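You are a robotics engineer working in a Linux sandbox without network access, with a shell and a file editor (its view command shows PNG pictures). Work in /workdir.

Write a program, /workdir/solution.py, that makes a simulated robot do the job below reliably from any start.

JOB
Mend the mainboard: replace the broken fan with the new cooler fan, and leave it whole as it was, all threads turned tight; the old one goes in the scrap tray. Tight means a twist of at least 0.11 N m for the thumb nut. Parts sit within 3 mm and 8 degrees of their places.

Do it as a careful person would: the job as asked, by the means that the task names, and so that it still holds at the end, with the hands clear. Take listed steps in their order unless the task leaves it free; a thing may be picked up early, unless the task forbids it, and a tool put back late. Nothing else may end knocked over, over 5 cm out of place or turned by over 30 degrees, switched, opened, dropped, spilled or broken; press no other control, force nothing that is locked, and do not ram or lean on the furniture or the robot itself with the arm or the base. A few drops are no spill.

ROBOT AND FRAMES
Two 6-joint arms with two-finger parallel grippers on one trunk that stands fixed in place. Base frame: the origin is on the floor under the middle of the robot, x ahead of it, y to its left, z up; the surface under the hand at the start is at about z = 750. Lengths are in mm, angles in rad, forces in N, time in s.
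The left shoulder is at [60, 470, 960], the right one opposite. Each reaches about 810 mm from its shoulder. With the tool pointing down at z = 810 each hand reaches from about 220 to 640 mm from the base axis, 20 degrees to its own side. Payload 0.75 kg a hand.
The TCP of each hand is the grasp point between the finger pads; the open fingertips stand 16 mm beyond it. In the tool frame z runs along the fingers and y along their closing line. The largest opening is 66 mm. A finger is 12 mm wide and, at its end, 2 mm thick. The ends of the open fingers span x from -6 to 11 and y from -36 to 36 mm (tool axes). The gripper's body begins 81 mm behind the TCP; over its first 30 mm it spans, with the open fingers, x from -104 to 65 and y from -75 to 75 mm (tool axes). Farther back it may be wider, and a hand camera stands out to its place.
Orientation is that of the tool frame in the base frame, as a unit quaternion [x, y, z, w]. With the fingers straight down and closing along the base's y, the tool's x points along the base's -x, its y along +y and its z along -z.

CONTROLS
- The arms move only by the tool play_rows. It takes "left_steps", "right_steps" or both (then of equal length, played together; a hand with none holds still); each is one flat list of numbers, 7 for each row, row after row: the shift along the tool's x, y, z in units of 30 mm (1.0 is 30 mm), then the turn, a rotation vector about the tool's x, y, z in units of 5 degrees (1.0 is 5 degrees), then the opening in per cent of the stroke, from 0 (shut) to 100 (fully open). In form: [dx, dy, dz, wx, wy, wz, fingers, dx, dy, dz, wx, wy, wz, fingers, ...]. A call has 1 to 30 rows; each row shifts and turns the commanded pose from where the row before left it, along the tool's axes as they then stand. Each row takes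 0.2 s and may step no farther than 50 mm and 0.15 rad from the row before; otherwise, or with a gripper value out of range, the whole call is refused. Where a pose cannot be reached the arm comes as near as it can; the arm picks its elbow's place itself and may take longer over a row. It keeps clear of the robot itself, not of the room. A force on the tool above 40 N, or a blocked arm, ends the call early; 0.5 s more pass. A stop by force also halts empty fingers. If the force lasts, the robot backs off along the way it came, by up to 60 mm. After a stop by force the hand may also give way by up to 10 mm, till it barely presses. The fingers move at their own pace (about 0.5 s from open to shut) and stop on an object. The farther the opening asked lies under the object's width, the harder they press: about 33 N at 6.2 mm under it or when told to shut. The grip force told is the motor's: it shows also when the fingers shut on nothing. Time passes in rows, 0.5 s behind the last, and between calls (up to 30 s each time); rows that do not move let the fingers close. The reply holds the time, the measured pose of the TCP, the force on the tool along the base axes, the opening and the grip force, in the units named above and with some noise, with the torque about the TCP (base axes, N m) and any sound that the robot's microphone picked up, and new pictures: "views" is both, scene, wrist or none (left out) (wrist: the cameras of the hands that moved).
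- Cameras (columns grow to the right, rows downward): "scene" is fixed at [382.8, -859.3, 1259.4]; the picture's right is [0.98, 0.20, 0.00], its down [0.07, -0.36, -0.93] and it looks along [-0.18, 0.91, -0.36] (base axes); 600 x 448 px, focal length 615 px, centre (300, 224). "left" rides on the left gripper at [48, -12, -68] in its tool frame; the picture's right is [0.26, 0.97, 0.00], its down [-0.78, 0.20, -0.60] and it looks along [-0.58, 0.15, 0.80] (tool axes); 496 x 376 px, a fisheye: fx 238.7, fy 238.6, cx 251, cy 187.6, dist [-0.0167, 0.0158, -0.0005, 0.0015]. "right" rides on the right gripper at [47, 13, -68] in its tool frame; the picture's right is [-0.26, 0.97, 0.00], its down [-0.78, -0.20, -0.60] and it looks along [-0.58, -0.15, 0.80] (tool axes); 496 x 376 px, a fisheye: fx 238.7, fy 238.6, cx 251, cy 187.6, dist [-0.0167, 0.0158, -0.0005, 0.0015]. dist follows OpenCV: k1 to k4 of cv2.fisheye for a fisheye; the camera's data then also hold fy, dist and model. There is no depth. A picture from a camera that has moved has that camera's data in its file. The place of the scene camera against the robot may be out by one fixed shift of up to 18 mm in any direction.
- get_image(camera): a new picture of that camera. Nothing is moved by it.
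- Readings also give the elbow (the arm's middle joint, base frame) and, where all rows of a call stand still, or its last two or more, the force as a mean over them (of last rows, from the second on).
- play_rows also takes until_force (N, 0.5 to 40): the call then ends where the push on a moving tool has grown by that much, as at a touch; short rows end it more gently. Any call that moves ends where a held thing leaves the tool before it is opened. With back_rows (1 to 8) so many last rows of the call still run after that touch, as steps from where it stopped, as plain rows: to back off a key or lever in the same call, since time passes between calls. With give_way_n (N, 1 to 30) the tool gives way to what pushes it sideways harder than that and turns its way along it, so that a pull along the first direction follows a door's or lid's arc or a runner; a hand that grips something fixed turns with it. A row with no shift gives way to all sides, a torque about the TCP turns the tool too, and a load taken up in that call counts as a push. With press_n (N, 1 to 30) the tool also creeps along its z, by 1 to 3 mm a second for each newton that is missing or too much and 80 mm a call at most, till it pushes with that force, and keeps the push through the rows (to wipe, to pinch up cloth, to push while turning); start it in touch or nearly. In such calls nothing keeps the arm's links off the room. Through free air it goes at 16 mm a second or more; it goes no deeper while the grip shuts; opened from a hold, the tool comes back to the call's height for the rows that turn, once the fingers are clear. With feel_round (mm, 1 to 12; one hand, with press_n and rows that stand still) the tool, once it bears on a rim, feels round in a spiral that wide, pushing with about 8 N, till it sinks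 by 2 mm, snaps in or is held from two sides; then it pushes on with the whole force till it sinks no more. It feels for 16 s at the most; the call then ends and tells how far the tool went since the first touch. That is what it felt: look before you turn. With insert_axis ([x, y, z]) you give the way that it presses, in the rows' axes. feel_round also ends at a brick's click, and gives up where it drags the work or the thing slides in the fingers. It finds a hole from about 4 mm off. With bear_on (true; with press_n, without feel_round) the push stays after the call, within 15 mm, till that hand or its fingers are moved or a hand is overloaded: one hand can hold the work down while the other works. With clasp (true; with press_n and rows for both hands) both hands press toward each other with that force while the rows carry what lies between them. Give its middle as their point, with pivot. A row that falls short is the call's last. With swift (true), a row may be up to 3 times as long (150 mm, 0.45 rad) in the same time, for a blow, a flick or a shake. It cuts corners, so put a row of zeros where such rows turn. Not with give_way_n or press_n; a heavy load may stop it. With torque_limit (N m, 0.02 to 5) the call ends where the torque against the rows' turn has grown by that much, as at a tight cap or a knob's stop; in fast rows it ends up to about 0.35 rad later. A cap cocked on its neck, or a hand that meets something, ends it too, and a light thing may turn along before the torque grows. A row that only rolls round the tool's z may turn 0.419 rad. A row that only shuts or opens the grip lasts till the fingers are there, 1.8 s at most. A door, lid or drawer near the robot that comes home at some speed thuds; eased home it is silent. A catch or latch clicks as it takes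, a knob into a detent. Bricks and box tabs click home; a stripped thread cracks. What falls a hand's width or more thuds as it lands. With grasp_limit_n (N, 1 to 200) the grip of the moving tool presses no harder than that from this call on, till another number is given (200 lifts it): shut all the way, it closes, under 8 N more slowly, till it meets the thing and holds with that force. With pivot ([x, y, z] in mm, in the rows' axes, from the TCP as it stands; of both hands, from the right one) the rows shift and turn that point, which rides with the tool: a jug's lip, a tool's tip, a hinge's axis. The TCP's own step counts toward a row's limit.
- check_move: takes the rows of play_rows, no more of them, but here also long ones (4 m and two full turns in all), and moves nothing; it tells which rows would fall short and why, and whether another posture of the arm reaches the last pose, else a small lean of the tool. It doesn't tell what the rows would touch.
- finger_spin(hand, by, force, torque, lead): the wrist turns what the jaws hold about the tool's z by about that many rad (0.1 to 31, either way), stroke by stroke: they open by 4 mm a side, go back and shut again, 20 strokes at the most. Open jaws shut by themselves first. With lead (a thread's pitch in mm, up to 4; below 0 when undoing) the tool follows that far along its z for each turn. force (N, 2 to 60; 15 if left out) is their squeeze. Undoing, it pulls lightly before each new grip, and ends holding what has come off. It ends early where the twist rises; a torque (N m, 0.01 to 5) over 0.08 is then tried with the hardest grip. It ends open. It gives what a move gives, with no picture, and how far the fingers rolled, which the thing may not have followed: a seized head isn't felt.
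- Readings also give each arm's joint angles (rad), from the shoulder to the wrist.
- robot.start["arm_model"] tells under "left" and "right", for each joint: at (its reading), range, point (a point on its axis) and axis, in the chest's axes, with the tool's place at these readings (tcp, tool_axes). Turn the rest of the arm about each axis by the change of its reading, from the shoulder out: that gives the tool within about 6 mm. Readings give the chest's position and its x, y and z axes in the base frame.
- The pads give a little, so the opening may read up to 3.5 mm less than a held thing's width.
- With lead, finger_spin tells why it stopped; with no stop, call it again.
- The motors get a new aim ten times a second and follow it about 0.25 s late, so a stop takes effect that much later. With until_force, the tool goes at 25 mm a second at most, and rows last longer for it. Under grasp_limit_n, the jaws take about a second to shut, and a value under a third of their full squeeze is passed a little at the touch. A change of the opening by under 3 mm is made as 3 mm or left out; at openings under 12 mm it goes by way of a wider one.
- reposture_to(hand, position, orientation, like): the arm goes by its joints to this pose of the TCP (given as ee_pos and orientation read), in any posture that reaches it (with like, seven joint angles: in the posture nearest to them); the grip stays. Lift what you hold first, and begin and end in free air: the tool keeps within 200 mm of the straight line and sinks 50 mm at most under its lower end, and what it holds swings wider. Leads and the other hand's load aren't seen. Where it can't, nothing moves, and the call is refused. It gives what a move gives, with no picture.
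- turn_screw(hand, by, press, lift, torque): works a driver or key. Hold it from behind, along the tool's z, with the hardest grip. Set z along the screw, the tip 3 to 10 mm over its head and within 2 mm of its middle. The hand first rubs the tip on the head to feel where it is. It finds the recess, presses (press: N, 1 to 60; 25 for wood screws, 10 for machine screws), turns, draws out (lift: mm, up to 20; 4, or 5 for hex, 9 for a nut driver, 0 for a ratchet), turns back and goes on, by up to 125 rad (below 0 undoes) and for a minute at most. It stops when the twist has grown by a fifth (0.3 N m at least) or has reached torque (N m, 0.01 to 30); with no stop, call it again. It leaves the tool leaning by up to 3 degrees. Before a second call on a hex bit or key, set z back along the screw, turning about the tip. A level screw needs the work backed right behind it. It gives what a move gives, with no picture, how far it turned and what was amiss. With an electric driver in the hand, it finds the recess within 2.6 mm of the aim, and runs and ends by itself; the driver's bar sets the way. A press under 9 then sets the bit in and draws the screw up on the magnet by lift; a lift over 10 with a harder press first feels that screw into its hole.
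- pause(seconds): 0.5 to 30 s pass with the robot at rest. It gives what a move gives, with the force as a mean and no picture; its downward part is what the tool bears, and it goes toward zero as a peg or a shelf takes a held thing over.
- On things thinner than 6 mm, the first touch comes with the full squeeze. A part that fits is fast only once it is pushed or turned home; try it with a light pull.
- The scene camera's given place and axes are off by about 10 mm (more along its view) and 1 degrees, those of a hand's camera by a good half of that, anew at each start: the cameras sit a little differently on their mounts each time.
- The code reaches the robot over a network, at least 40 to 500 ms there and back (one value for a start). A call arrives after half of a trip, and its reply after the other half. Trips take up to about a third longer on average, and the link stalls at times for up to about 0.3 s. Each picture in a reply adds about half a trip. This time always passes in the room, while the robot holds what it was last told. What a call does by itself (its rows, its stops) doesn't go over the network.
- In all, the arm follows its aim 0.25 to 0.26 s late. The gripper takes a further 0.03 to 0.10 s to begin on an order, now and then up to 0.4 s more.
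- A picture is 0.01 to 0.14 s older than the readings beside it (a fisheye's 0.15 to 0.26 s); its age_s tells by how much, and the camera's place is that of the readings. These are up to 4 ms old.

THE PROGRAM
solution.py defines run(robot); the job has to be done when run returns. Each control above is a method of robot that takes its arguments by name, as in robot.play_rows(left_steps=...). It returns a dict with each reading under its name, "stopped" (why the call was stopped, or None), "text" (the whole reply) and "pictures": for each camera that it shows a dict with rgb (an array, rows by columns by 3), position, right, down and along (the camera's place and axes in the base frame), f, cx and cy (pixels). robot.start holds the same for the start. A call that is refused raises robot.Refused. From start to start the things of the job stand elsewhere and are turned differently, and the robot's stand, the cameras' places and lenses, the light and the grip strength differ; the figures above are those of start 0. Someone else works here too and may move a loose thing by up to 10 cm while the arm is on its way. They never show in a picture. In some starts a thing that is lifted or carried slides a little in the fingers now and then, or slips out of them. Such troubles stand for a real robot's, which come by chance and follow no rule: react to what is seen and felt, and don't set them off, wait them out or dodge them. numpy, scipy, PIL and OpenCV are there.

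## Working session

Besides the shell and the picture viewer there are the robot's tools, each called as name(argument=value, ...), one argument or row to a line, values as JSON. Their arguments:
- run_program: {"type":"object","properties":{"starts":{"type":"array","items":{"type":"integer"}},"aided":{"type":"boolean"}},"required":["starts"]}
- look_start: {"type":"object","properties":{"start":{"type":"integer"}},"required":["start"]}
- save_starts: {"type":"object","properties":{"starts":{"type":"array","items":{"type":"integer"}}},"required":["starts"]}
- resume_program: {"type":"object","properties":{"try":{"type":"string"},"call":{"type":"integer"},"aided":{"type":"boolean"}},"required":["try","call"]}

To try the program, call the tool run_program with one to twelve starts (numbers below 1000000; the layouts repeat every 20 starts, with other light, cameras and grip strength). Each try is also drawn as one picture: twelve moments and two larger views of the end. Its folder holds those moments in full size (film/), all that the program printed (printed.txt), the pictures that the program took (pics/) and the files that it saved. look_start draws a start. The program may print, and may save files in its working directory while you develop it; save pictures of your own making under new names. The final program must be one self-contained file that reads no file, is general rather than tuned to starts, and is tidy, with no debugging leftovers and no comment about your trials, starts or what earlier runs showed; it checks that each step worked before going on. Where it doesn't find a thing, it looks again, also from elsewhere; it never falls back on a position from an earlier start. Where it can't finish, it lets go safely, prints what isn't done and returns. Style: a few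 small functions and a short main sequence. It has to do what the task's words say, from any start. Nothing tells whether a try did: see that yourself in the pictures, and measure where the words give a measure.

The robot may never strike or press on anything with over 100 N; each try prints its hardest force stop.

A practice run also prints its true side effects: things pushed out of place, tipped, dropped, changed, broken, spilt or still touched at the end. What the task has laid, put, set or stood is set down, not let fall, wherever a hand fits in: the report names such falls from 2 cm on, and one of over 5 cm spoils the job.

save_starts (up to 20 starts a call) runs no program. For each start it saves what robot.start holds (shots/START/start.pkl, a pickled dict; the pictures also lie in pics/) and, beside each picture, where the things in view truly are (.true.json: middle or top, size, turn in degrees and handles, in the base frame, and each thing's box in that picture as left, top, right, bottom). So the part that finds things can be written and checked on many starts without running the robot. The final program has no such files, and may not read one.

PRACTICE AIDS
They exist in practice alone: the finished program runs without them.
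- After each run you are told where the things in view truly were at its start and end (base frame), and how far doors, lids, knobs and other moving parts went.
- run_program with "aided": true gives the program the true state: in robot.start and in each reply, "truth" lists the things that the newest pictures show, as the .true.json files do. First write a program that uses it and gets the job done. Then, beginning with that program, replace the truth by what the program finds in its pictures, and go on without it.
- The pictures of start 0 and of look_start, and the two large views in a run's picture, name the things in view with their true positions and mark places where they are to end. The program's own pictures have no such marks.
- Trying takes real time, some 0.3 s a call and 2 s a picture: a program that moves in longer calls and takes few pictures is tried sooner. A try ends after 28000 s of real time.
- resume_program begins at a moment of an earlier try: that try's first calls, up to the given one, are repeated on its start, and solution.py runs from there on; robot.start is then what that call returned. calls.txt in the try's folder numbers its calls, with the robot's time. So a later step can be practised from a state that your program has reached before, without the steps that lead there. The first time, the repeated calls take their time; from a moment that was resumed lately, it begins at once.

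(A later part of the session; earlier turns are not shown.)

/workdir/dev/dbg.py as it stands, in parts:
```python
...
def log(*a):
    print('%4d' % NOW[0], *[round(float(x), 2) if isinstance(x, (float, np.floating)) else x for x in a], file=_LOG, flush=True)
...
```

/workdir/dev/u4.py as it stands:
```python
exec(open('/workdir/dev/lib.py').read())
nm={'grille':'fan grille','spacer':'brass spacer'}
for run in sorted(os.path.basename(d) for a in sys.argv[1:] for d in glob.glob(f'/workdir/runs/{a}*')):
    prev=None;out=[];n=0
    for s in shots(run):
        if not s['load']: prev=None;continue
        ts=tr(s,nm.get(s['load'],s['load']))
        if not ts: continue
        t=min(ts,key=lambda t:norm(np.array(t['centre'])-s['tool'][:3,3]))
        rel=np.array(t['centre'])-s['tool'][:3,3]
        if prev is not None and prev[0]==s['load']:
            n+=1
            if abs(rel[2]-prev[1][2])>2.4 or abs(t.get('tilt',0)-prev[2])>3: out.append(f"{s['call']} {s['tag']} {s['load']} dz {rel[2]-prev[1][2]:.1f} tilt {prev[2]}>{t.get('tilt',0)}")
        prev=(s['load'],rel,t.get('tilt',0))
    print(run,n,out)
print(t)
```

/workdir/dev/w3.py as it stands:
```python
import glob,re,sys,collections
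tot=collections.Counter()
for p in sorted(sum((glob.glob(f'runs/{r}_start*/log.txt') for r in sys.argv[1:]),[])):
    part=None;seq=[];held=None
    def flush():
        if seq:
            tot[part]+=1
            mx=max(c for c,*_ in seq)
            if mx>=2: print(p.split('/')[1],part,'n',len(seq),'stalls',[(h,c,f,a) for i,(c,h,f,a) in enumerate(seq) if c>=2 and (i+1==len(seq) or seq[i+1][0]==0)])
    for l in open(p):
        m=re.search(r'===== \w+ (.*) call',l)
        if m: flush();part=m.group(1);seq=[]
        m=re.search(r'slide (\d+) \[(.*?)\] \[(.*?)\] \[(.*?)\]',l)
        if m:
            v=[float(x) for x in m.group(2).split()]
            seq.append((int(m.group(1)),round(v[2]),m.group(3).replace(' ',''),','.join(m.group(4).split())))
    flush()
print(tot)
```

```bash
cd /workdir; python3 dev/w3.py 040 | cut -c1-170; grep -h WORDS runs/040_start*/log.txt | cut -c1-200 | head; grep -h " tight" runs/040*/log.txt | awk '{printf "%s/%s ",$3,$4}'; echo; for f in runs/040*/log.txt; do awk -v f=$f '/^ *[0-9]+ look/{tag=$3; c=$4} /^ *[0-9]+   fit/{n=$3; for(i=4;i<=NF;i++){if($i~/^[0-9]/){if($i<0.58) print f, c, $i, n, tag; break}}}  /^ *[0-9]+   board/{if($3<0.66) print f,c,$3,"board",tag}' $f; done; grep -h "  tray" runs/040*/log.txt | awk '{print $3}' | tr '\n' ' '; echo; grep -h aligned runs/040*/log.txt | cut -c1-60; grep -c "  peck" runs/040*/log.txt | tr '\n' ' '; python3 dev/u4.py 040 | cut -c1-220
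```

```text
040_start1001 cooler fan n 43 stalls [(44, 5, '2.3,1.3,2.3', '-1.,-1.48')]
040_start1001 air duct n 29 stalls [(30, 4, '3.6,3.6,4.9', '-1.5,-1.42')]
040_start1001 grille n 22 stalls [(11, 7, '6.7,8.3,8.8', '-1.5,-1.5')]
040_start1002 cooler fan n 48 stalls [(16, 2, '1.1,2.0,3.0', '-0.18,-1.18'), (13, 2, '-8.4,-7.0,-0.2', '-0.04,-0.8')]
040_start1002 spacer n 11 stalls [(9, 2, '2.0,0.8,2.7', '-1.33,-0.28')]
040_start1014 air duct n 21 stalls [(43, 3, '-0.2,-0.9,2.7', '-1.5,-1.5')]
040_start1014 grille n 36 stalls [(16, 4, '2.7,1.5,4.1', '-1.5,-1.5'), (14, 4, '2.1,1.4,3.8', '-1.5,-1.5'), (12, 2, '0.7,1.4,3.5', '-1.5,-1.5'), (10, 7, '2.1,0.9,9.8', '-
040_start1027 cooler fan n 37 stalls [(45, 2, '2.1,2.6,4.0', '-0.63,0.89')]
040_start1027 dust filter n 25 stalls [(16, 2, '1.3,1.3,3.1', '-0.72,0.3')]
040_start1070 cooler fan n 34 stalls [(45, 2, '2.3,0.8,3.0', '-1.5,0.68')]
040_start1070 dust filter n 15 stalls [(17, 2, '2.4,1.2,3.4', '-1.34,0.61')]
040_start1070 grille n 14 stalls [(4, 2, '-5.7,-3.5,0.3', '-1.29,0.53')]
040_start1075 air duct n 23 stalls [(31, 7, '-5.4,-4.0,4.0', '0.01,0.49')]
040_start1075 grille n 13 stalls [(7, 3, '1.5,-0.7,3.5', '-0.77,-0.06')]
040_start1077 air duct n 20 stalls [(45, 2, '1.5,-0.4,4.3', '-1.5,1.5')]
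040_start1097 cooler fan n 40 stalls [(48, 7, '-2.4,-3.5,16.0', '-1.5,0.42')]
040_start1097 grille n 13 stalls [(8, 2, '0.4,1.1,3.0', '-1.5,-0.09')]
040_start1105 cooler fan n 31 stalls [(48, 7, '1.6,-0.2,10.4', '-1.17,-1.37')]
Counter({'spacer': 24, 'cooler fan': 12, 'air duct': 12, 'dust filter': 12, 'grille': 12})
0.19/0 0.19/1 0.19/10 0.2/0 0.19/2 0.2/0 0.19/0 0.19/0 0.2/0 0.22/1 0.17/6 0.17/6 0.19/2 0.21/0 0.19/1 0.13/6 0.21/0 0.19/0 0.21/0 0.2/0 0.19/0 0.2/0 0.21/0 0.19/0 
runs/040_start1002/log.txt 24 0.55 board look_at<calibrate
runs/040_start1005/log.txt 28 0.6 board look_at<calibrate
runs/040_start1005/log.txt 30 0.61 board look_at<calibrate
runs/040_start1005/log.txt 32 0.6 board look_at<calibrate
runs/040_start1005/log.txt 43 0.5 cooler look_at<views_round
runs/040_start1005/log.txt 43 0.5 cooler look_at<views_round
runs/040_start1077/log.txt 43 0.53 cooler look_at<views_round
runs/040_start1105/log.txt 44 0.57 cooler look_at<views_round
0.91 0.48 0.98 0.4 0.83 0.49 0.94 0.57 0.88 0.47 0.91 0.52 0.97 0.53 0.66 0.51 0.87 0.52 0.88 0.56 0.92 0.54 0.57 0.64 
 125 aligned [-1.03 -0.52] [-0.   -0.46 -1.23] [ 329.95 -139
 121 aligned [1.88 0.06] [-0.   -0.26 -0.88] [ 398.28 -154.1
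 136 aligned [0.73 0.8 ] [ 0.   -0.04 -0.13] [ 396.31 -344.0
 120 aligned [ 1.39 -0.59] [-0.   -1.26 -3.39] [ 328.2  -154
 121 aligned [-1.98  1.  ] [-0.    0.57  1.54] [ 329.19 -181
 114 aligned [2.14 0.11] [-0.   -0.57 -1.91] [ 396.77 -153.0
 120 aligned [-0.2   0.87] [-0.    0.23  0.91] [ 455.47 -262
 121 aligned [-0.11  0.39] [-0.    0.63  1.54] [ 303.53 -285
 129 aligned [1.73 0.46] [-0.   -0.29 -0.84] [ 353.66 -261.0
 120 aligned [0.  0.5] [0.   0.39 0.95] [ 303.6  -284.53  75
 117 aligned [1.7  0.38] [ 0.   -0.09 -0.25] [ 354.5  -261. 
 121 aligned [0.64 0.69] [0.   0.03 0.09] [ 396.39 -344.72  
runs/040_start1001/log.txt:2 runs/040_start1002/log.txt:2 runs/040_start1005/log.txt:2 runs/040_start1014/log.txt:2 runs/040_start1027/log.txt:2 runs/040_start1042/log.txt:2 runs/040_start1070/log.txt:2 runs/040_start1075/log.txt:2 runs/040_start1077/log.txt:2 runs/040_start1095/log.txt:2 runs/040_start1097/log.txt:2 runs/040_start1105/log.txt:2 040_start1001 28 []
040_start1002 27 []
040_start1005 26 ['328 set_down<shift dust filter dz -3.7 tilt 1>1', '359 set_down<shift air duct dz -5.3 tilt 0>0']
040_start1014 28 []
040_start1027 26 []
040_start1042 27 []
040_start1070 27 []
040_start1075 26 []
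040_start1077 26 []
040_start1095 26 []
040_start1097 27 ['438 scrap<persist broken fan dz -4.3 tilt 0>1']
040_start1105 27 []
{'name': 'thumb nut', 'centre': [412.0, -365.0, 870.0], 'size': [18.0, 18.0, 12.0], 'yaw': -78.0, 'tilt': 2, 'foot_top_z': [864.0, 876.0]}
```

```bash
cd /workdir; grep " tight" runs/040*/log.txt | awk '$4>=6'; cat > dev/tw2.py <<'E'
import sys,glob,numpy as np
for d in sorted(sum([glob.glob('/workdir/runs/'+a+'*') for a in sys.argv[2:]],[])):
    seq=[];force=None
    for l in open(d+'/log.txt'):
        w=l.split()
        if w[1]=='=====': seq=[]
        if w[1]=='shut' and 'nut' in l: force=w[5]
        if w[1]=='twist': seq.append(list(map(float,w[2:6])))
        if w[1]=='nut': seq.append('|%s'%w[3])
        if w[1]=='tight' and int(w[3])>=int(sys.argv[1]):
            T=[s for s in seq if not isinstance(s,str)];idle=np.median([t[1] for t in T[:15]]);idle2=np.median([t[2] for t in T[:15]])
            k=next((i for i,s in enumerate(seq) if not isinstance(s,str) and s[1]>.13),len(seq))
            print(d.split('/')[-1],'grip',force,'idle %.2f %.2f'%(idle,idle2),w[2:],'\n   ',' '.join(s if isinstance(s,str) else '%.1f:%d/%d(%.1f)'%(s[0],100*s[1],100*s[2],s[3]) for s in seq[max(0,k-3):]))
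E
python3 dev/tw2.py 3 040 028
```

```text
runs/040_start1002/log.txt:1629 tight 0.19 10
runs/040_start1042/log.txt:1307 tight 0.17 6
runs/040_start1042/log.txt:1516 tight 0.17 6
runs/040_start1075/log.txt:1566 tight 0.13 6
028_start36 grip 32.9 idle 0.00 0.09 ['0.16', '3'] 
    1.6:4/8(16.5) 2.0:2/10(16.5) 2.4:13/15(16.5) 2.7:18/32(16.5) |0.55 -2.6:15/18(16.5) -2.5:17/25(16.3) |0.58 -2.6:13/19(16.6) -2.5:18/23(16.3) |0.47 -2.6:9/11(16.6) -2.5:21/23(16.5) -2.4:28/32(16.3)
028_start38 grip 33.2 idle 0.03 0.06 ['0.14', '3'] 
    0.8:-3/4(16.8) 1.2:3/7(16.8) 1.6:4/4(16.8) 2.0:17/15(16.8) 2.2:6/10(16.8) 2.3:10/17(16.8) 2.7:17/21(16.5) 2.7:19/21(16.4) |0.61 -2.6:19/20(16.8) -2.5:14/13(16.5) -2.4:14/24(16.4) |0.71 -2.7:25/26(16.8) -2.5:16/26(16.8) -2.4:16/16(16.7) -2.3:16/16(16.4)
028_start40 grip 33.3 idle 0.01 -0.06 ['0.18', '3'] 
    0.9:5/-12(16.5) 1.3:1/-5(16.5) 1.7:5/-1(16.5) 2.0:15/3(16.5) 2.2:15/6(16.5) 2.3:14/5(16.5) 2.4:13/8(16.5) 2.5:18/10(16.5) 2.6:19/15(16.5) 2.7:25/16(16.5) |1.22 -2.6:11/0(16.5) -2.5:19/14(16.5) -2.4:23/13(16.5) -2.3:22/15(16.5) -2.1:18/6(16.5) -2.0:18/5(16.2) |1.42 -2.6:21/7(16.8) -2.5:10/-4(16.5) -2.4:17/8(16.5) -2.3:23/15(16.5) -2.1:22/9(16.8) -2.0:13/3(16.2) |1.39 -2.6:19/12(16.8) -2.5:10/2(16.8) -2.4:15/8(16.5) -2.3:28/15(16.5) -2.2:25/15(16.5) -2.0:8/-4(16.5) -1.9:28/8(16.0)
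040_start1002 grip 33.1 idle 0.02 0.00 ['0.19', '10'] 
    1.2:10/3(16.4) 1.6:4/2(16.4) 2.0:10/11(16.4) 2.4:15/12(16.4) 2.6:17/16(16.4) 2.7:14/15(16.4) 2.7:12/17(16.4) |0.17 -2.6:7/2(16.6) -2.5:10/5(16.4) |0.19 -2.6:8/14(16.6) -2.5:9/12(16.4) |0.25 -2.6:12/9(16.6) -2.5:18/12(16.4) |0.26 -2.6:15/9(16.6) -2.5:9/10(16.4) |0.26 -2.6:20/13(16.6) -2.5:4/5(16.4) |0.22 -2.6:17/14(16.9) -2.5:9/8(16.4) |0.2 -2.6:20/12(16.9) -2.5:5/4(16.6) -2.4:20/18(16.4) |0.28 -2.6:19/16(16.9) -2.5:8/3(16.4) |0.31 -2.6:17/8(16.9) -2.5:3/6(16.4) |0.29 -2.6:19/15(16.9) -2.5:11/4(16.6) -2.4:21/14(16.4) |0.32 -2.6:19/15(16.9) -2.5:12/12(16.6) -2.4:12/10(16.4) -2.3:26/20(16.4) -2.2:33/28(16.4)
040_start1042 grip 32.8 idle 0.04 0.00 ['0.17', '6'] 
    1.6:-2/2(16.4) 2.0:10/5(16.4) 2.4:9/9(16.4) 2.5:21/16(16.4) 2.7:23/15(16.4) 2.7:20/19(16.4) |0.45 -2.6:2/2(16.4) |0.29 -2.6:4/8(16.4) |0.29 -2.4:25/19(16.4) |0.31 -2.6:16/14(16.8) -2.5:13/7(16.4) |0.31 -2.6:18/7(16.8) -2.5:6/5(16.4) |0.19 -2.6:21/15(16.8) -2.5:11/1(16.4)
040_start1042 grip 33.3 idle 0.02 -0.02 ['0.17', '6'] 
    1.7:5/-7(16.4) 2.1:4/-2(16.4) 2.5:13/8(16.4) 2.6:19/7(16.4) 2.7:21/12(16.4) 2.7:21/12(16.4) |0.75 -2.6:13/5(16.4) |0.76 -2.6:13/-1(16.4) |0.64 -2.6:15/6(16.4) |0.63 -2.6:12/0(16.4)
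040_start1075 grip 32.6 idle 0.02 -0.02 ['0.13', '6'] 
    1.7:6/-10(16.4) 2.1:1/-6(16.4) 2.5:5/3(16.4) 2.7:17/7(16.4) |0.95 -2.6:9/0(16.4) |0.92 -2.6:13/-3(16.4) |0.94 -2.6:8/7(16.8) -2.5:17/10(16.4) |0.89 -2.6:16/0(16.8) -2.5:21/8(16.4) |0.89 -2.6:15/-4(16.8) -2.5:19/7(16.4) |1.06 -2.6:9/-5(16.8) -2.5:8/-2(16.4)
```

```bash
cd /workdir && ls && wc -l src/*.py && cat src/g_handling.py
```

```text
build.py
dev
mont.py
pics
runs
shots
solution.py
src
src_v1
src_v2
src_v3
src_v4
start0
v
   58 src/a_geometry.py
  105 src/b_models.py
  220 src/c_vision.py
  210 src/d_arm.py
   68 src/e_calibrate.py
  131 src/f_bench.py
  221 src/g_handling.py
  141 src/h_job.py
 1154 total


# ---------------------------------------------------------------- taking and setting down

def see_load(arm, view):
    """Measure how the part sits in the fingers, where it may have slid down."""
    part = arm.load
    spread = [2, 2, 2, .01, .08, 1e-4] if part.round else [3, 3, 2, .02, .1, .03]
    guesses = [raised(view.tool @ arm.held, -slide) for slide in (0, 3, 6)]
    seen = fit_part(view, part, guesses, spread, tries=15)
    if seen is None:
        raise Mishap(f"the {part.name} does not sit well in the fingers")
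    arm.held = inv(view.tool) @ seen


def see_load_and_board(bench, arm):
    view = arm.look()
    see_load(arm, view)
    bench.see_board(arm, view)


def shut_on(arm, part, place, grip):
    """Set the fingers round a part that stands at this place, and shut them."""
    arm.settle(place @ grip, .8, 10)
    held = inv(arm.tool) @ place
    arm.jaws(0)
    log('shut', part.name, arm.width, arm.reply[arm.side + '_grip_force'], held[:3, 3], arm.reply[arm.side + '_contact_force'], 'call', CALLS[0])
    if not arm.grips(part):
        raise Mishap(f"the fingers missed the {part.name}")
    arm.load, arm.held = part, pose((0, -held[1, 3], 0)) @ held


def take_from_bench(bench, arm, part, grip):
    bench.use(arm).opening = part.opening
    for height, leeway in ((80, 22), (35, 10)):
        before = part.place
        arm.travel(raised(before @ grip, height))
        if not bench.see_part(arm.look(), part, 120) or apart(before, part.place) > leeway:
            raise Mishap(f"the {part.name} is not where it was")
    shut_on(arm, part, part.place, grip)
    arm.move(raised(arm.tool, 35), 10)
    see_load(arm, arm.look())


def over_seat(bench, arm, part):
    arm.travel(raised(bench.board @ part.seat @ part.grip(), CLEAR - TABLE - TIP - 2 - part.seat[2, 3]))


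def take_from_stack(bench, arm, part, refuge):
    """Draw a part off its studs; `refuge` is where it is to be set down."""
    bench.use(arm).opening = part.opening
    over_seat(bench, arm, part)
    bench.see_board(arm, arm.look())
    place = unscrew(bench, arm, part) if part.threaded else bench.board @ part.seat
    shut_on(arm, part, place, part.grip())
    part.seated, part.place = False, refuge
    arm.move(arm.tool @ arm.held @ pose((0, 0, bench.board[2, 3] + STUD_TOP + 10 - place[2, 3])) @ inv(arm.held), 4)
    see_load_and_board(bench, arm)


def set_down(bench, arm, place):
    """Lower the held part till it stands at this place, let go and see that it is there."""
    part = arm.load
    arm.travel(raised(place @ inv(arm.held), 35))
    see_load(arm, arm.look())
    arm.settle(raised(place @ inv(arm.held), 9), 2, 10)
    arm.touch_down(arm.tool, 20)
    standing = levelled(arm.tool @ arm.held)
    log('down', part.name, show(inv(place) @ standing), arm.reply[arm.side + '_contact_force'])
    if standing[2, 3] > place[2, 3] + 6:
        raise Mishap(f"something lies under the {part.name}")
    part.place, part.astray = standing, False
    arm.let_go(part.opening)
    arm.move(raised(arm.tool, 38), 10)
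    if not bench.see_part(arm.look(), part, 10):
        raise Mishap(f"the {part.name} is not where it was set down")


def shift(bench, part, wish, suits):
    """Move a part to a bare place near `wish` that suits, with whichever hand can."""
    for arm in (bench.right, bench.left):
        if part.seated:
            grips = [part.grip()] * (arm is bench.right)
        else:
            grips = list(bench.grips(arm, part, part.place))
        for place in bench.free_places(arm, part, wish) if grips else ():
            grip = next((grip for grip in grips if bench.works(arm, part, place, grip)), None)
            if grip is not None and suits(place):
                log('shift', part.name, arm.side, show(place), show(grip))
                if part.seated:
                    take_from_stack(bench, arm, part, place)
                else:
                    take_from_bench(bench, arm, part, grip)
                return set_down(bench, arm, place)
    part.found = False
    raise Mishap(f"there is no way to move the {part.name} to a free place")


# ---------------------------------------------------------------- studs and threads

ROLL = 2.75  # half a stroke of the wrist, rad
RISE = 4.6  # how high a nut stands over its seat when it has left the thread
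TWIST = .11  # N m that count as tight


def off_seat(bench, arm):
    """Where the held part's foot is, from the middle of its seat."""
    return (inv(bench.board @ arm.load.seat) @ arm.tool @ arm.held)[:3, 3]


def on_studs(bench, arm, height, aside=(0, 0)):
    """The tool's pose that puts the held part in line with its seat, this high over it."""
    return bench.board @ arm.load.seat @ pose((*aside, height)) @ inv(arm.held)


def line_up(bench, arm, height):
    """Hold the part in line with its studs, by a new look at both."""
    arm.settle(on_studs(bench, arm, height + 1.5), 1.5, 6)
    see_load_and_board(bench, arm)
    arm.settle(on_studs(bench, arm, height), .7, 6)


def slide_on(bench, arm, part):
    """Lower the held part over its studs onto its seat. Where it bears on a ledge, lift it and try a little aside."""
    height, aside = STUD_TOP - part.seat[2, 3], np.zeros(2)
    for attempt in range(8):
        line_up(bench, arm, height + 2)
        height, caught = off_seat(bench, arm)[2], 0
        while caught < 8:
            before, spot, step = height, aside + .3 * DICE.normal(size=2) * (caught > 0), 3 + caught / 2
            if caught and arm.force[2] > 7:
                arm.move(on_studs(bench, arm, height + 1, spot), touching=True)
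                step = 2.5
            arm.move(on_studs(bench, arm, max(height - step, -2), spot), touching=True)
            *error, height = off_seat(bench, arm)
            log('  slide', caught, show(inv(bench.board @ part.seat) @ arm.tool @ arm.held), arm.force.tolist(), aside)
            if height < 1.2 + attempt / 2:
                return
            aside = np.clip(aside - .6 * np.array(error), -1.5, 1.5)
            caught = caught + 1 if height > before - 1 else 0
    raise Mishap(f"the {part.name} does not go onto its studs")


def start_nut(bench, arm, nut):
    """Set the held nut down here and there on the tip of its stud till it sinks into the lead of the thread."""
    top = STUD_TOP - nut.seat[2, 3]
    for attempt in range(12):
        line_up(bench, arm, top + 2.5)
        aside = .2 * np.sqrt(attempt) * np.array([np.cos(2.4 * attempt), np.sin(2.4 * attempt)])
        arm.touch_down(on_studs(bench, arm, top + 1.5, aside), 9)
        *error, height = off_seat(bench, arm)
        log('  peck', off_seat(bench, arm), arm.reply[arm.side + '_contact_force'])
        if height < top - 1 and norm(error) < 1.8:
            return
    raise Mishap("the thumb nut does not go onto its stud")


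def see_on_studs(bench, arm, part, most=0.0):
    """Check that a part is on its studs, at most this high over its seat. Returns that height."""
    view = arm.look()
    bench.see_board(arm, view)
    seat = bench.board @ part.seat
    spread = [.4, .4, 3, .005, .005, 1e-4] if part.round else [.5, .5, 3, .05, .05, .02]
    seen = fit_part(view, part, [raised(seat, most / 2)], spread, tries=12)
    log('seat', part.name, None if seen is None else show(inv(seat) @ seen))
    if seen is not None:
        off = inv(seat) @ seen
        if norm(off[:2, 3]) < 2.5 and -4 < off[2, 3] < most + 3 and norm(turn_of(off)) < .1:
            return off[2, 3]
    part.lose(seat)
    raise Mishap(f"the {part.name} is not on its studs")


def round_nut(bench, arm, nut, roll):
    """Turn the wrist to `roll` and set its axis on a nut, the open fingers deep round it. Returns the nut's height."""
    arm.play([arm.eased(roll)], [nut.opening])
    height = see_on_studs(bench, arm, nut, RISE)
    goal = raised(bench.board @ nut.seat, np.clip(height, 0, RISE)) @ nut.grip() @ pose((PAD, 0, 3))
    arm.settle(goal @ pose(turn=(0, 0, yaw_of(inv(goal) @ arm.tool))), 1, 10)
    log('nut at', height)
    return height


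def unscrew(bench, arm, nut):
    """Turn a nut off its thread, and leave the open fingers round it. Returns its place."""
    spare = 3  # strokes to go on with once it is seen to be nearly off
    for _ in range(16):
        spare -= round_nut(bench, arm, nut, ROLL) > RISE - 1.3
        aim = arm.eased()
        arm.play([aim, aim, np.r_[aim[:5], -ROLL]], [nut.opening, 0, 0])
        arm.jaws(nut.opening)
        if not spare:
            round_nut(bench, arm, nut, 0.0)
            place = raised(bench.board @ nut.seat, RISE)
            return place @ pose(turn=(0, 0, -yaw_of(inv(place @ nut.grip()) @ arm.tool)))
    raise Mishap("a thumb nut does not come off")


def tighten(bench, arm, nut):
    """Turn a nut down its thread till it takes the full twist, or as much of it as the pads pass on.

    The twist is the best mean of three readings, less what the wrist shows while the nut runs free."""
    twists, slips = [], 0
    for _ in range(20):
        height = round_nut(bench, arm, nut, -ROLL)
        arm.jaws(0)
        width, slipping, tight = arm.width, False, False
        while arm.aim[5] < ROLL - .05 and not slipping and not tight:
            step = 2 * ROLL if height > 2.5 else .12 if sum(twists[-2:]) > .16 else .4
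            arm.play([arm.eased(min(arm.aim[5] + step, ROLL))] * 3)
            twists.append(arm.reply[arm.side + "_ft_torque"][2])
            log('  twist', arm.q[5], twists[-1], 9 * (arm.aim - arm.q)[5], arm.width)
            slipping = arm.width < width - .35
            slips += slipping
            twist = np.convolve(twists, np.ones(3) / 3).max() - min(np.median(twists), .05)
            tight = height < 2.5 and twist > TWIST + (.07 if slips < 6 else .02)
        arm.let_go(nut.opening)
        if tight:
            log('tight', twist, slips)
            return
    raise Mishap("a thumb nut does not get tight")
```

```bash
cd /workdir && cat src/h_job.py src/d_arm.py; cat build.py
```

```text
# ---------------------------------------------------------------- the job

def parking(bench):
    return apply(bench.board, (-10, -160, 0))[:2]


def get_ready(bench, fan):
    """Find the board, calibrate both arms on it, and find the new fan."""
    if not headroom(bench.left.tool):  # draw the hand straight out of the shelf before it swings
        bench.left.move(pose((190 - bench.left.tool[0, 3], 0, 0)) @ bench.left.tool)
    if bench.board is None:
        view, seen = find_board(bench.use(bench.right))
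        board = calibrate(bench.right, seen, [(bench.right.q, view, seen)])
        bench.board = align((bench.right, bench.left), (board, calibrate(bench.use(bench.left), board, [])))
        fan.place = upright(*MIDDLE + (100, 40), bench.board[2, 3], yaw_of(bench.board))
    bench.find_part(fan)


def lay_aside(bench, part):
    """Take a part off the stack and lay it on the bench."""
    bench.find_part(part)
    if part.seated or part.astray:
        shift(bench, part, parking(bench), lambda place: True)


def scrap(bench, part):
    """Put a part in the scrap tray, handing it over on the bench if need be."""
    def grip_for_tray(place):
        goal = upright(*bench.tray[:2, 3], bench.board[2, 3] + TRAY_FLOOR, yaw_of(place))
        grips = bench.grips(arm, part, place)
        return next((grip for grip in grips if bench.works(arm, part, goal, grip)), None)

    arm = bench.left
    bench.find_tray()
    bench.find_part(part)
    if not part.seated and apart(part.place, bench.tray) < 45:
        return
    if part.seated or grip_for_tray(part.place) is None:
        shift(bench, part, MIDDLE, lambda place: grip_for_tray(place) is not None)
    take_from_bench(bench, arm, part, grip_for_tray(part.place))
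    floor = bench.board[2, 3] + TRAY_FLOOR
    arm.travel(upright(*bench.tray[:2, 3], CLEAR - TIP, yaw_of(part.place)) @ inv(arm.held))
    view = arm.look()
    bench.tray = search_tray(view, bench.tray[:2, 3], [apply(view.tool @ arm.held, part.body)])
    if bench.tray is None:
        raise Mishap("the scrap tray is not where it was")
    set_down(bench, arm, upright(*bench.tray[:2, 3], floor, yaw_of(part.place)))


def put_on(bench, part):
    """Put a part on its seat, handing it over on the bench if need be."""
    def handy(place):
        return bench.works(arm, part, place, part.grip())

    arm = bench.right
    bench.find_part(part)
    if not part.seated:
        if not handy(part.place):
            shift(bench, part, MIDDLE if part.place[1, 3] > -100 else parking(bench), handy)
        take_from_bench(bench, arm, part, part.grip())
        over_seat(bench, arm, part)
        see_load_and_board(bench, arm)
        (start_nut if part.threaded else slide_on)(bench, arm, part)
        part.seated, part.astray = True, False
        arm.let_go(part.opening)
    if part.threaded:
        tighten(bench, arm, part)
    arm.move(raised(arm.tool, CLEAR - arm.tool[2, 3]), 10)
    over_seat(bench, arm, part)
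    see_on_studs(bench, arm, part)


def empty_hands(bench):
    """Take the hands up, and set down what they still hold."""
    for arm in (bench.left, bench.right):
        part = arm.load
        if part and not arm.grips(part):
            arm.load = None
            part.lose(arm.tool @ arm.held)
            log('dropped', part.name, show(arm.tool))
        if not arm.load:
            arm.let_go(min(max(arm.width + 12, 30), STROKE))
        if arm.tool[2, 3] < CLEAR - 8:
            arm.move(raised(arm.tool, CLEAR - arm.tool[2, 3]), 6)
        if arm.load:
            set_down(bench, arm, part.place)


def recover(bench, part):
    """After a mishap: make sure of the board, and see whether a part gone astray is on its studs after all."""
    empty_hands(bench)
    if bench.board is not None:
        seen = find_board(bench.use(bench.right))[1]
        bench.board = upright(*seen[:2, 3], bench.board[2, 3], yaw_of(seen))
        if part.astray and not part.found and apart(part.place, bench.board) < 50:
            over_seat(bench, bench.right, part)
            with suppress(Mishap):
                see_on_studs(bench, bench.right, part, RISE * part.threaded)
                part.seated, part.astray = True, False


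def clear_hands(bench, _):
    empty_hands(bench)
    for arm in (bench.left, bench.right):
        bench.use(arm)


def persist(bench, step, part):
    """Do a step, beginning it again after each mishap. Returns whether it worked."""
    for attempt in range(10):
        try:
            if attempt:
                recover(bench, part)
            checkpoint(bench, step, part)
            step(bench, part)
            return True
        except (Mishap, bench.right.robot.Refused, np.linalg.LinAlgError) as mishap:
            print(f"Mishap: {mishap}.")
            log('MISHAP', mishap, 'call', CALLS[0])
    return False


def steps_of(bench):
    return [(get_ready, bench.new_fan),
            *((lay_aside, part) for part in bench.covers[::-1]),
            (scrap, bench.old_fan),
            *((put_on, part) for part in (bench.new_fan, *bench.covers))]


def run(robot):
    bench = Bench(robot)
    steps = steps_of(bench)
    while steps and persist(bench, *steps[0]):
        steps.pop(0)
    persist(bench, clear_hands, bench.new_fan)
    if steps:
        print("Not done:", ", ".join(f"{step.__name__} ({part.name})" for step, part in steps))
    else:
        print("The fan is replaced and both thumb nuts are tight.")

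# ---------------------------------------------------------------- the arms

JOINTS = [0, 1, 3, 4, 5, 6]
STROKE = 66.0
CLEAR = TABLE + 155  # height of the TCP on its way
BENT = .38  # least reading of the elbow; straighter than that the arm is hard to steer
FRICTION = np.array([2.0, 11.0, 8.0, 3.5, 5.0, 2.5]) / 1000  # how far a joint trails its aim, rad


class Arm:
    """One arm. Its poses are true ones: readings set right by the joint offsets that calibrate() finds."""

    def __init__(self, robot, side):
        self.robot, self.side = robot, side
        model, chest = robot.start["arm_model"][side], np.array(robot.start["chest position"])
        self.zero, self.range, points, axes = (np.array(model[k])[JOINTS] for k in ("at", "range", "point", "axis"))
        self.points, self.axes = points + chest, axes / norm(axes, axis=1, keepdims=True)
        self.rest = pose(chest + model["tcp"], turn_of(np.array(model["tool_axes"]).T))
        self.handed = np.sign(self.axes[5] @ self.rest[:3, 2])
        self.points[5], self.axes[5] = self.rest[:3, 3], self.handed * self.rest[:3, 2]
        self.offsets = np.zeros(6)
        self.read(robot.start)
        lens = robot.start["pictures"][side]
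        self.mount = inv(self.tool) @ pose(lens["position"], turn_of(np.c_[lens["right"], lens["down"], lens["along"]]))
        self.aim, self.sag, self.way, self.opening = self.q.copy(), np.zeros(6), np.zeros(6), STROKE
        self.load, self.held = None, None  # the part in the fingers, and its pose in the tool frame

    def chain(self, q):
        """Tool pose at these joint angles, and its Jacobian."""
        T, lines = np.eye(4), []
        for point, axis, angle in zip(self.points, self.axes, q - self.zero):
            lines.append((apply(T, point), T[:3, :3] @ axis))
            step = pose(turn=axis * angle)
            step[:3, 3] = point - step[:3, :3] @ point
            T = T @ step
        T, (points, axes) = T @ self.rest, np.swapaxes(lines, 0, 1)
        return T, np.c_[np.cross(axes, T[:3, 3] - points), axes].T

    def solve(self, goal, q):
        """Joint angles near q that give this pose, or None."""
        for _ in range(30):
            T, J = self.chain(q)
            error = np.r_[goal[:3, 3] - T[:3, 3], turn_of(goal @ inv(T))]
            if norm(error[:3]) < .01 and norm(error[3:]) < 1e-4:
                return q
            step = np.linalg.solve(J, error)
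            q = q + step * min(1, .4 / abs(step).max())
        return None

    def joints_for(self, goal, spare=.07):
        """Readings at which the tool is at this pose with some travel to spare in each joint, or None."""
        heading = np.arctan2(*(goal[:2, 3] - self.points[0, :2])[::-1]) * self.axes[0, 2]
        q = np.array([heading, .3, 1.5, 0, 1.3, 0])
        q[5] = self.handed * yaw_of(inv(self.chain(q)[0]) @ goal)
        q = self.solve(goal, q)
        if q is None:
            return None
        q = (q - self.offsets + np.pi) % (2 * np.pi) - np.pi
        return q if min(*(q - self.range[:, 0]), *(self.range[:, 1] - q), q[2] - BENT) > .05 + spare else None

    def joints_at(self, goal):
        q = self.joints_for(goal, spare=0.0)
        if q is None:
            raise Mishap(f"the {self.side} hand cannot reach {goal[:3, 3].round()}")
        return q

    def read(self, reply):
        """Take over a reply. The joint angles read coarsely, so the tool's pose refines them."""
        q = np.array(reply[self.side + "_joint angles"])[JOINTS]
        T, J = self.chain(q)
        told = pose(reply[self.side + "_ee_pos"], Rotation.from_quat(reply[self.side + "_orientation"]).as_rotvec())
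        weights = np.array([8, 8, 8, 1600, 1600, 1600])
        error = weights * np.r_[told[:3, 3] - T[:3, 3], turn_of(told @ inv(T))]
        J = weights[:, None] * J
        self.q = q + np.linalg.solve(J.T @ J + 1800 ** 2 * np.eye(6), J.T @ error)
        self.width, self.force = reply[self.side + "_gripper_width"], np.array(reply[self.side + "_contact_force"])
        self.reply = reply
        return reply

    @property
    def tool(self):
        return self.chain(self.q + self.offsets)[0]

    def play(self, aims, openings=None, **options):
        """Lead the joints through these aims, a row or more for each."""
        path, rows = [self.aim], []
        for aim, self.opening in zip(aims, openings or [self.opening] * len(aims)):
            step = inv(self.chain(path[-1])[0]) @ self.chain(aim)[0]
            limit = .14 if (aim != path[-1])[:5].any() else .41
            count = int(max(norm(step[:3, 3]) / 45, norm(turn_of(step)) / limit, abs(aim - path[-1]).max() / .41)) + 1
            for q in np.linspace(path[-1], aim, count + 1)[1:]:
                step = inv(self.chain(path[-1])[0]) @ self.chain(q)[0]
                rows.append([*step[:3, 3] / 30, *np.degrees(turn_of(step)) / 5, 100 * self.opening / STROKE])
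                path.append(q)
        for first in range(0, len(rows), 30):
            steps = {self.side + "_steps": np.round(rows[first:first + 30], 6).ravel().tolist()}
            self.read(self.robot.play_rows(**steps, **options))
            self.aim = path[min(first + 30, len(rows))]
            stopped = self.reply["stopped"]
            if stopped or "out of reach" in self.reply["text"]:
                self.aim, self.way = self.q + (0 if stopped else self.sag), np.zeros(6)
                raise Mishap(stopped or f"the {self.side} arm fell short")
        if self.load and not self.grips(self.load):
            raise Mishap(f"the {self.load.name} has slipped")

    def grips(self, part):
        return abs(self.width + 1 - 2 * part.half) < 3

    def move(self, goal, pace=30.0, touching=False):
        """Go to a pose in a straight line, `pace` mm a row, leading each joint by its sag and friction."""
        end, start, before = self.joints_at(goal), self.tool, self.q
        swing = abs(end - self.q)
        turning = swing[[0, 3, 5]].sum() + swing[[1, 2, 4]].max()
        count = int(max(norm(goal[:3, 3] - start[:3, 3]) / pace, turning / .1)) + 1
        aims, last = [], self.q
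        for share in np.arange(1, count + 1) / count:
            q = self.q + share * (end - self.q) + self.offsets
            T = self.chain(q)[0]
            T[:3, 3] = start[:3, 3] + share * (goal[:3, 3] - start[:3, 3])
            straight = self.solve(T, q)
            q = (q if straight is None else straight) - self.offsets
            moving = abs(q - last) > 4e-4
            self.way, last = np.where(moving, np.sign(q - last), self.way), np.where(moving, q, last)
            aims.append(q + self.sag + FRICTION * self.way)
        self.play(aims + aims[-1:])
        if not touching:
            slid = (self.q - before) * self.way > .002
            self.sag = np.clip(self.sag + .7 * slid * (self.aim - self.q - FRICTION * self.way - self.sag), -.06, .06)

    def settle(self, goal, within=1.0, pace=30.0):
        """Go to a pose and make up for what the soft joints leave, unless the hand comes to bear just short of it."""
        self.move(goal, pace)
        end = self.joints_at(goal)
        for count in range(12):
            T, J = self.chain(self.q + self.offsets)
            left = norm(T[:3, 3] - goal[:3, 3])
            if left < (3 if self.force[2] > 10 else within) and norm(turn_of(inv(T) @ goal)) < within / 50:
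                break
            if norm(self.force) > 25:
                raise Mishap(f"something is in the {self.side} hand's way")
            error = end - self.q
            error *= abs(error) * np.maximum(norm(J[:3], axis=0), 60) > .5 * within
            way = np.where(error != 0, np.sign(error), self.way)
            self.play([self.aim + .7 * error + .6 * FRICTION * (way - self.way)] * 2)
            self.way = way
        log('  settled', count, (self.tool - goal)[:3, 3], self.force)

    def touch_down(self, start, most):
        """Sink from this pose in small steps till the hand bears on something."""
        least = np.inf
        for depth in np.arange(1.5, most + 1, 1.5):
            self.move(raised(start, -depth), touching=True)
            force, lag = self.force[2], self.tool[2, 3] - start[2, 3] + depth
            log('  sink', depth, lag, force)
            least = min(least, force)
            if force > least + (5 if lag > 2 else 12):
                return

    def travel(self, goal):
        """Go to a pose, over the top of the stack if it is more than a step aside."""
        if apart(self.tool, goal) > 15 or norm(turn_of(inv(self.tool) @ goal)) > .4:
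            for T in (self.tool, goal):
                if T[2, 3] < CLEAR - 8:
                    self.move(raised(T, CLEAR - T[2, 3]))
        self.move(goal)

    def reaches(self, goal):
        """Whether the hand can come down to this pose and a little round it."""
        out = goal[:2, 3] - self.points[0, :2]
        far = pose((*8 * out / norm(out), 0)) @ goal
        return all(self.joints_for(T) is not None for T in (far, raised(far, CLEAR - goal[2, 3])))

    def eased(self, roll=None):
        """The aim that leaves no pull on the joints, so that they stay put; with the wrist turned to `roll`."""
        aim = self.aim - FRICTION * self.way
        self.way = np.zeros(6)
        return aim if roll is None else np.r_[aim[:5], roll]

    def jaws(self, opening):
        aim = self.eased()
        self.play([aim, aim], [self.opening, opening])

    def let_go(self, opening):
        """Stop pressing and open the fingers."""
        self.load, self.way = None, np.zeros(6)
        self.play([self.q + self.sag] * 3, [self.opening, self.opening, opening])

    def look(self):
        self.play([self.eased()], views="wrist")
        return View(self.reply["pictures"][self.side], self.tool, self.mount, self.width)

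    def calibrate(self, sights, board, nominal):
        """Joint offsets, camera mount and board pose from sights (readings, view, board as seen in it)."""
        def unpack(x):
            return x[:6], pose(x[6:9]) @ nominal @ pose(turn=x[9:12]), upright(*board[:2, 3], TABLE, yaw_of(board)) @ upright(*x[12:])

        def misfit(x):
            offsets, mount, place = unpack(x)
            errors = [inv(place) @ self.chain(q + offsets)[0] @ mount @ view.to_camera @ seen for q, view, seen in sights]
            errors = [np.r_[E[:3, 3], 150 * turn_of(E)] / .3 for E in errors]
            return np.hstack([*errors, weight * off_fingers(mount), x / spread])

        off_fingers, weight = finger_misfit([view for _, view, _ in sights]), 1.5 * (len(sights) > 4)
        spread = np.array([.001, .01, .01, .08, .02, .05, 7, 3, 7, .01, .01, .01, 99, 99, 1, 1])
        best = least_squares(misfit, np.zeros(16), x_scale=spread, loss="soft_l1", f_scale=2)
        self.offsets, self.mount, board = unpack(best.x)
        log('  calibration', np.degrees(self.offsets), best.x[6:9], np.median(abs(best.fun[:-58])), best.fun[:-58].std(), best.fun[-58:-16].std())
        return board

import sys,glob,re
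final='--final' in sys.argv
parts=sorted(glob.glob('/workdir/src/[a-y]_*.py'))
s=''.join(open(p).read() for p in parts)
if final:
    s=''.join(l for l in s.splitlines(True) if not re.match(r'\s*(log|checkpoint)\(',l))
for extra in sys.argv[1:]:
    if not extra.startswith('--'): s+='\n'+open(extra).read()
open('/workdir/solution.py','w').write(s.rstrip()+'\n')
compile(s,'solution.py','exec');print(len(s.splitlines()),'lines')
```

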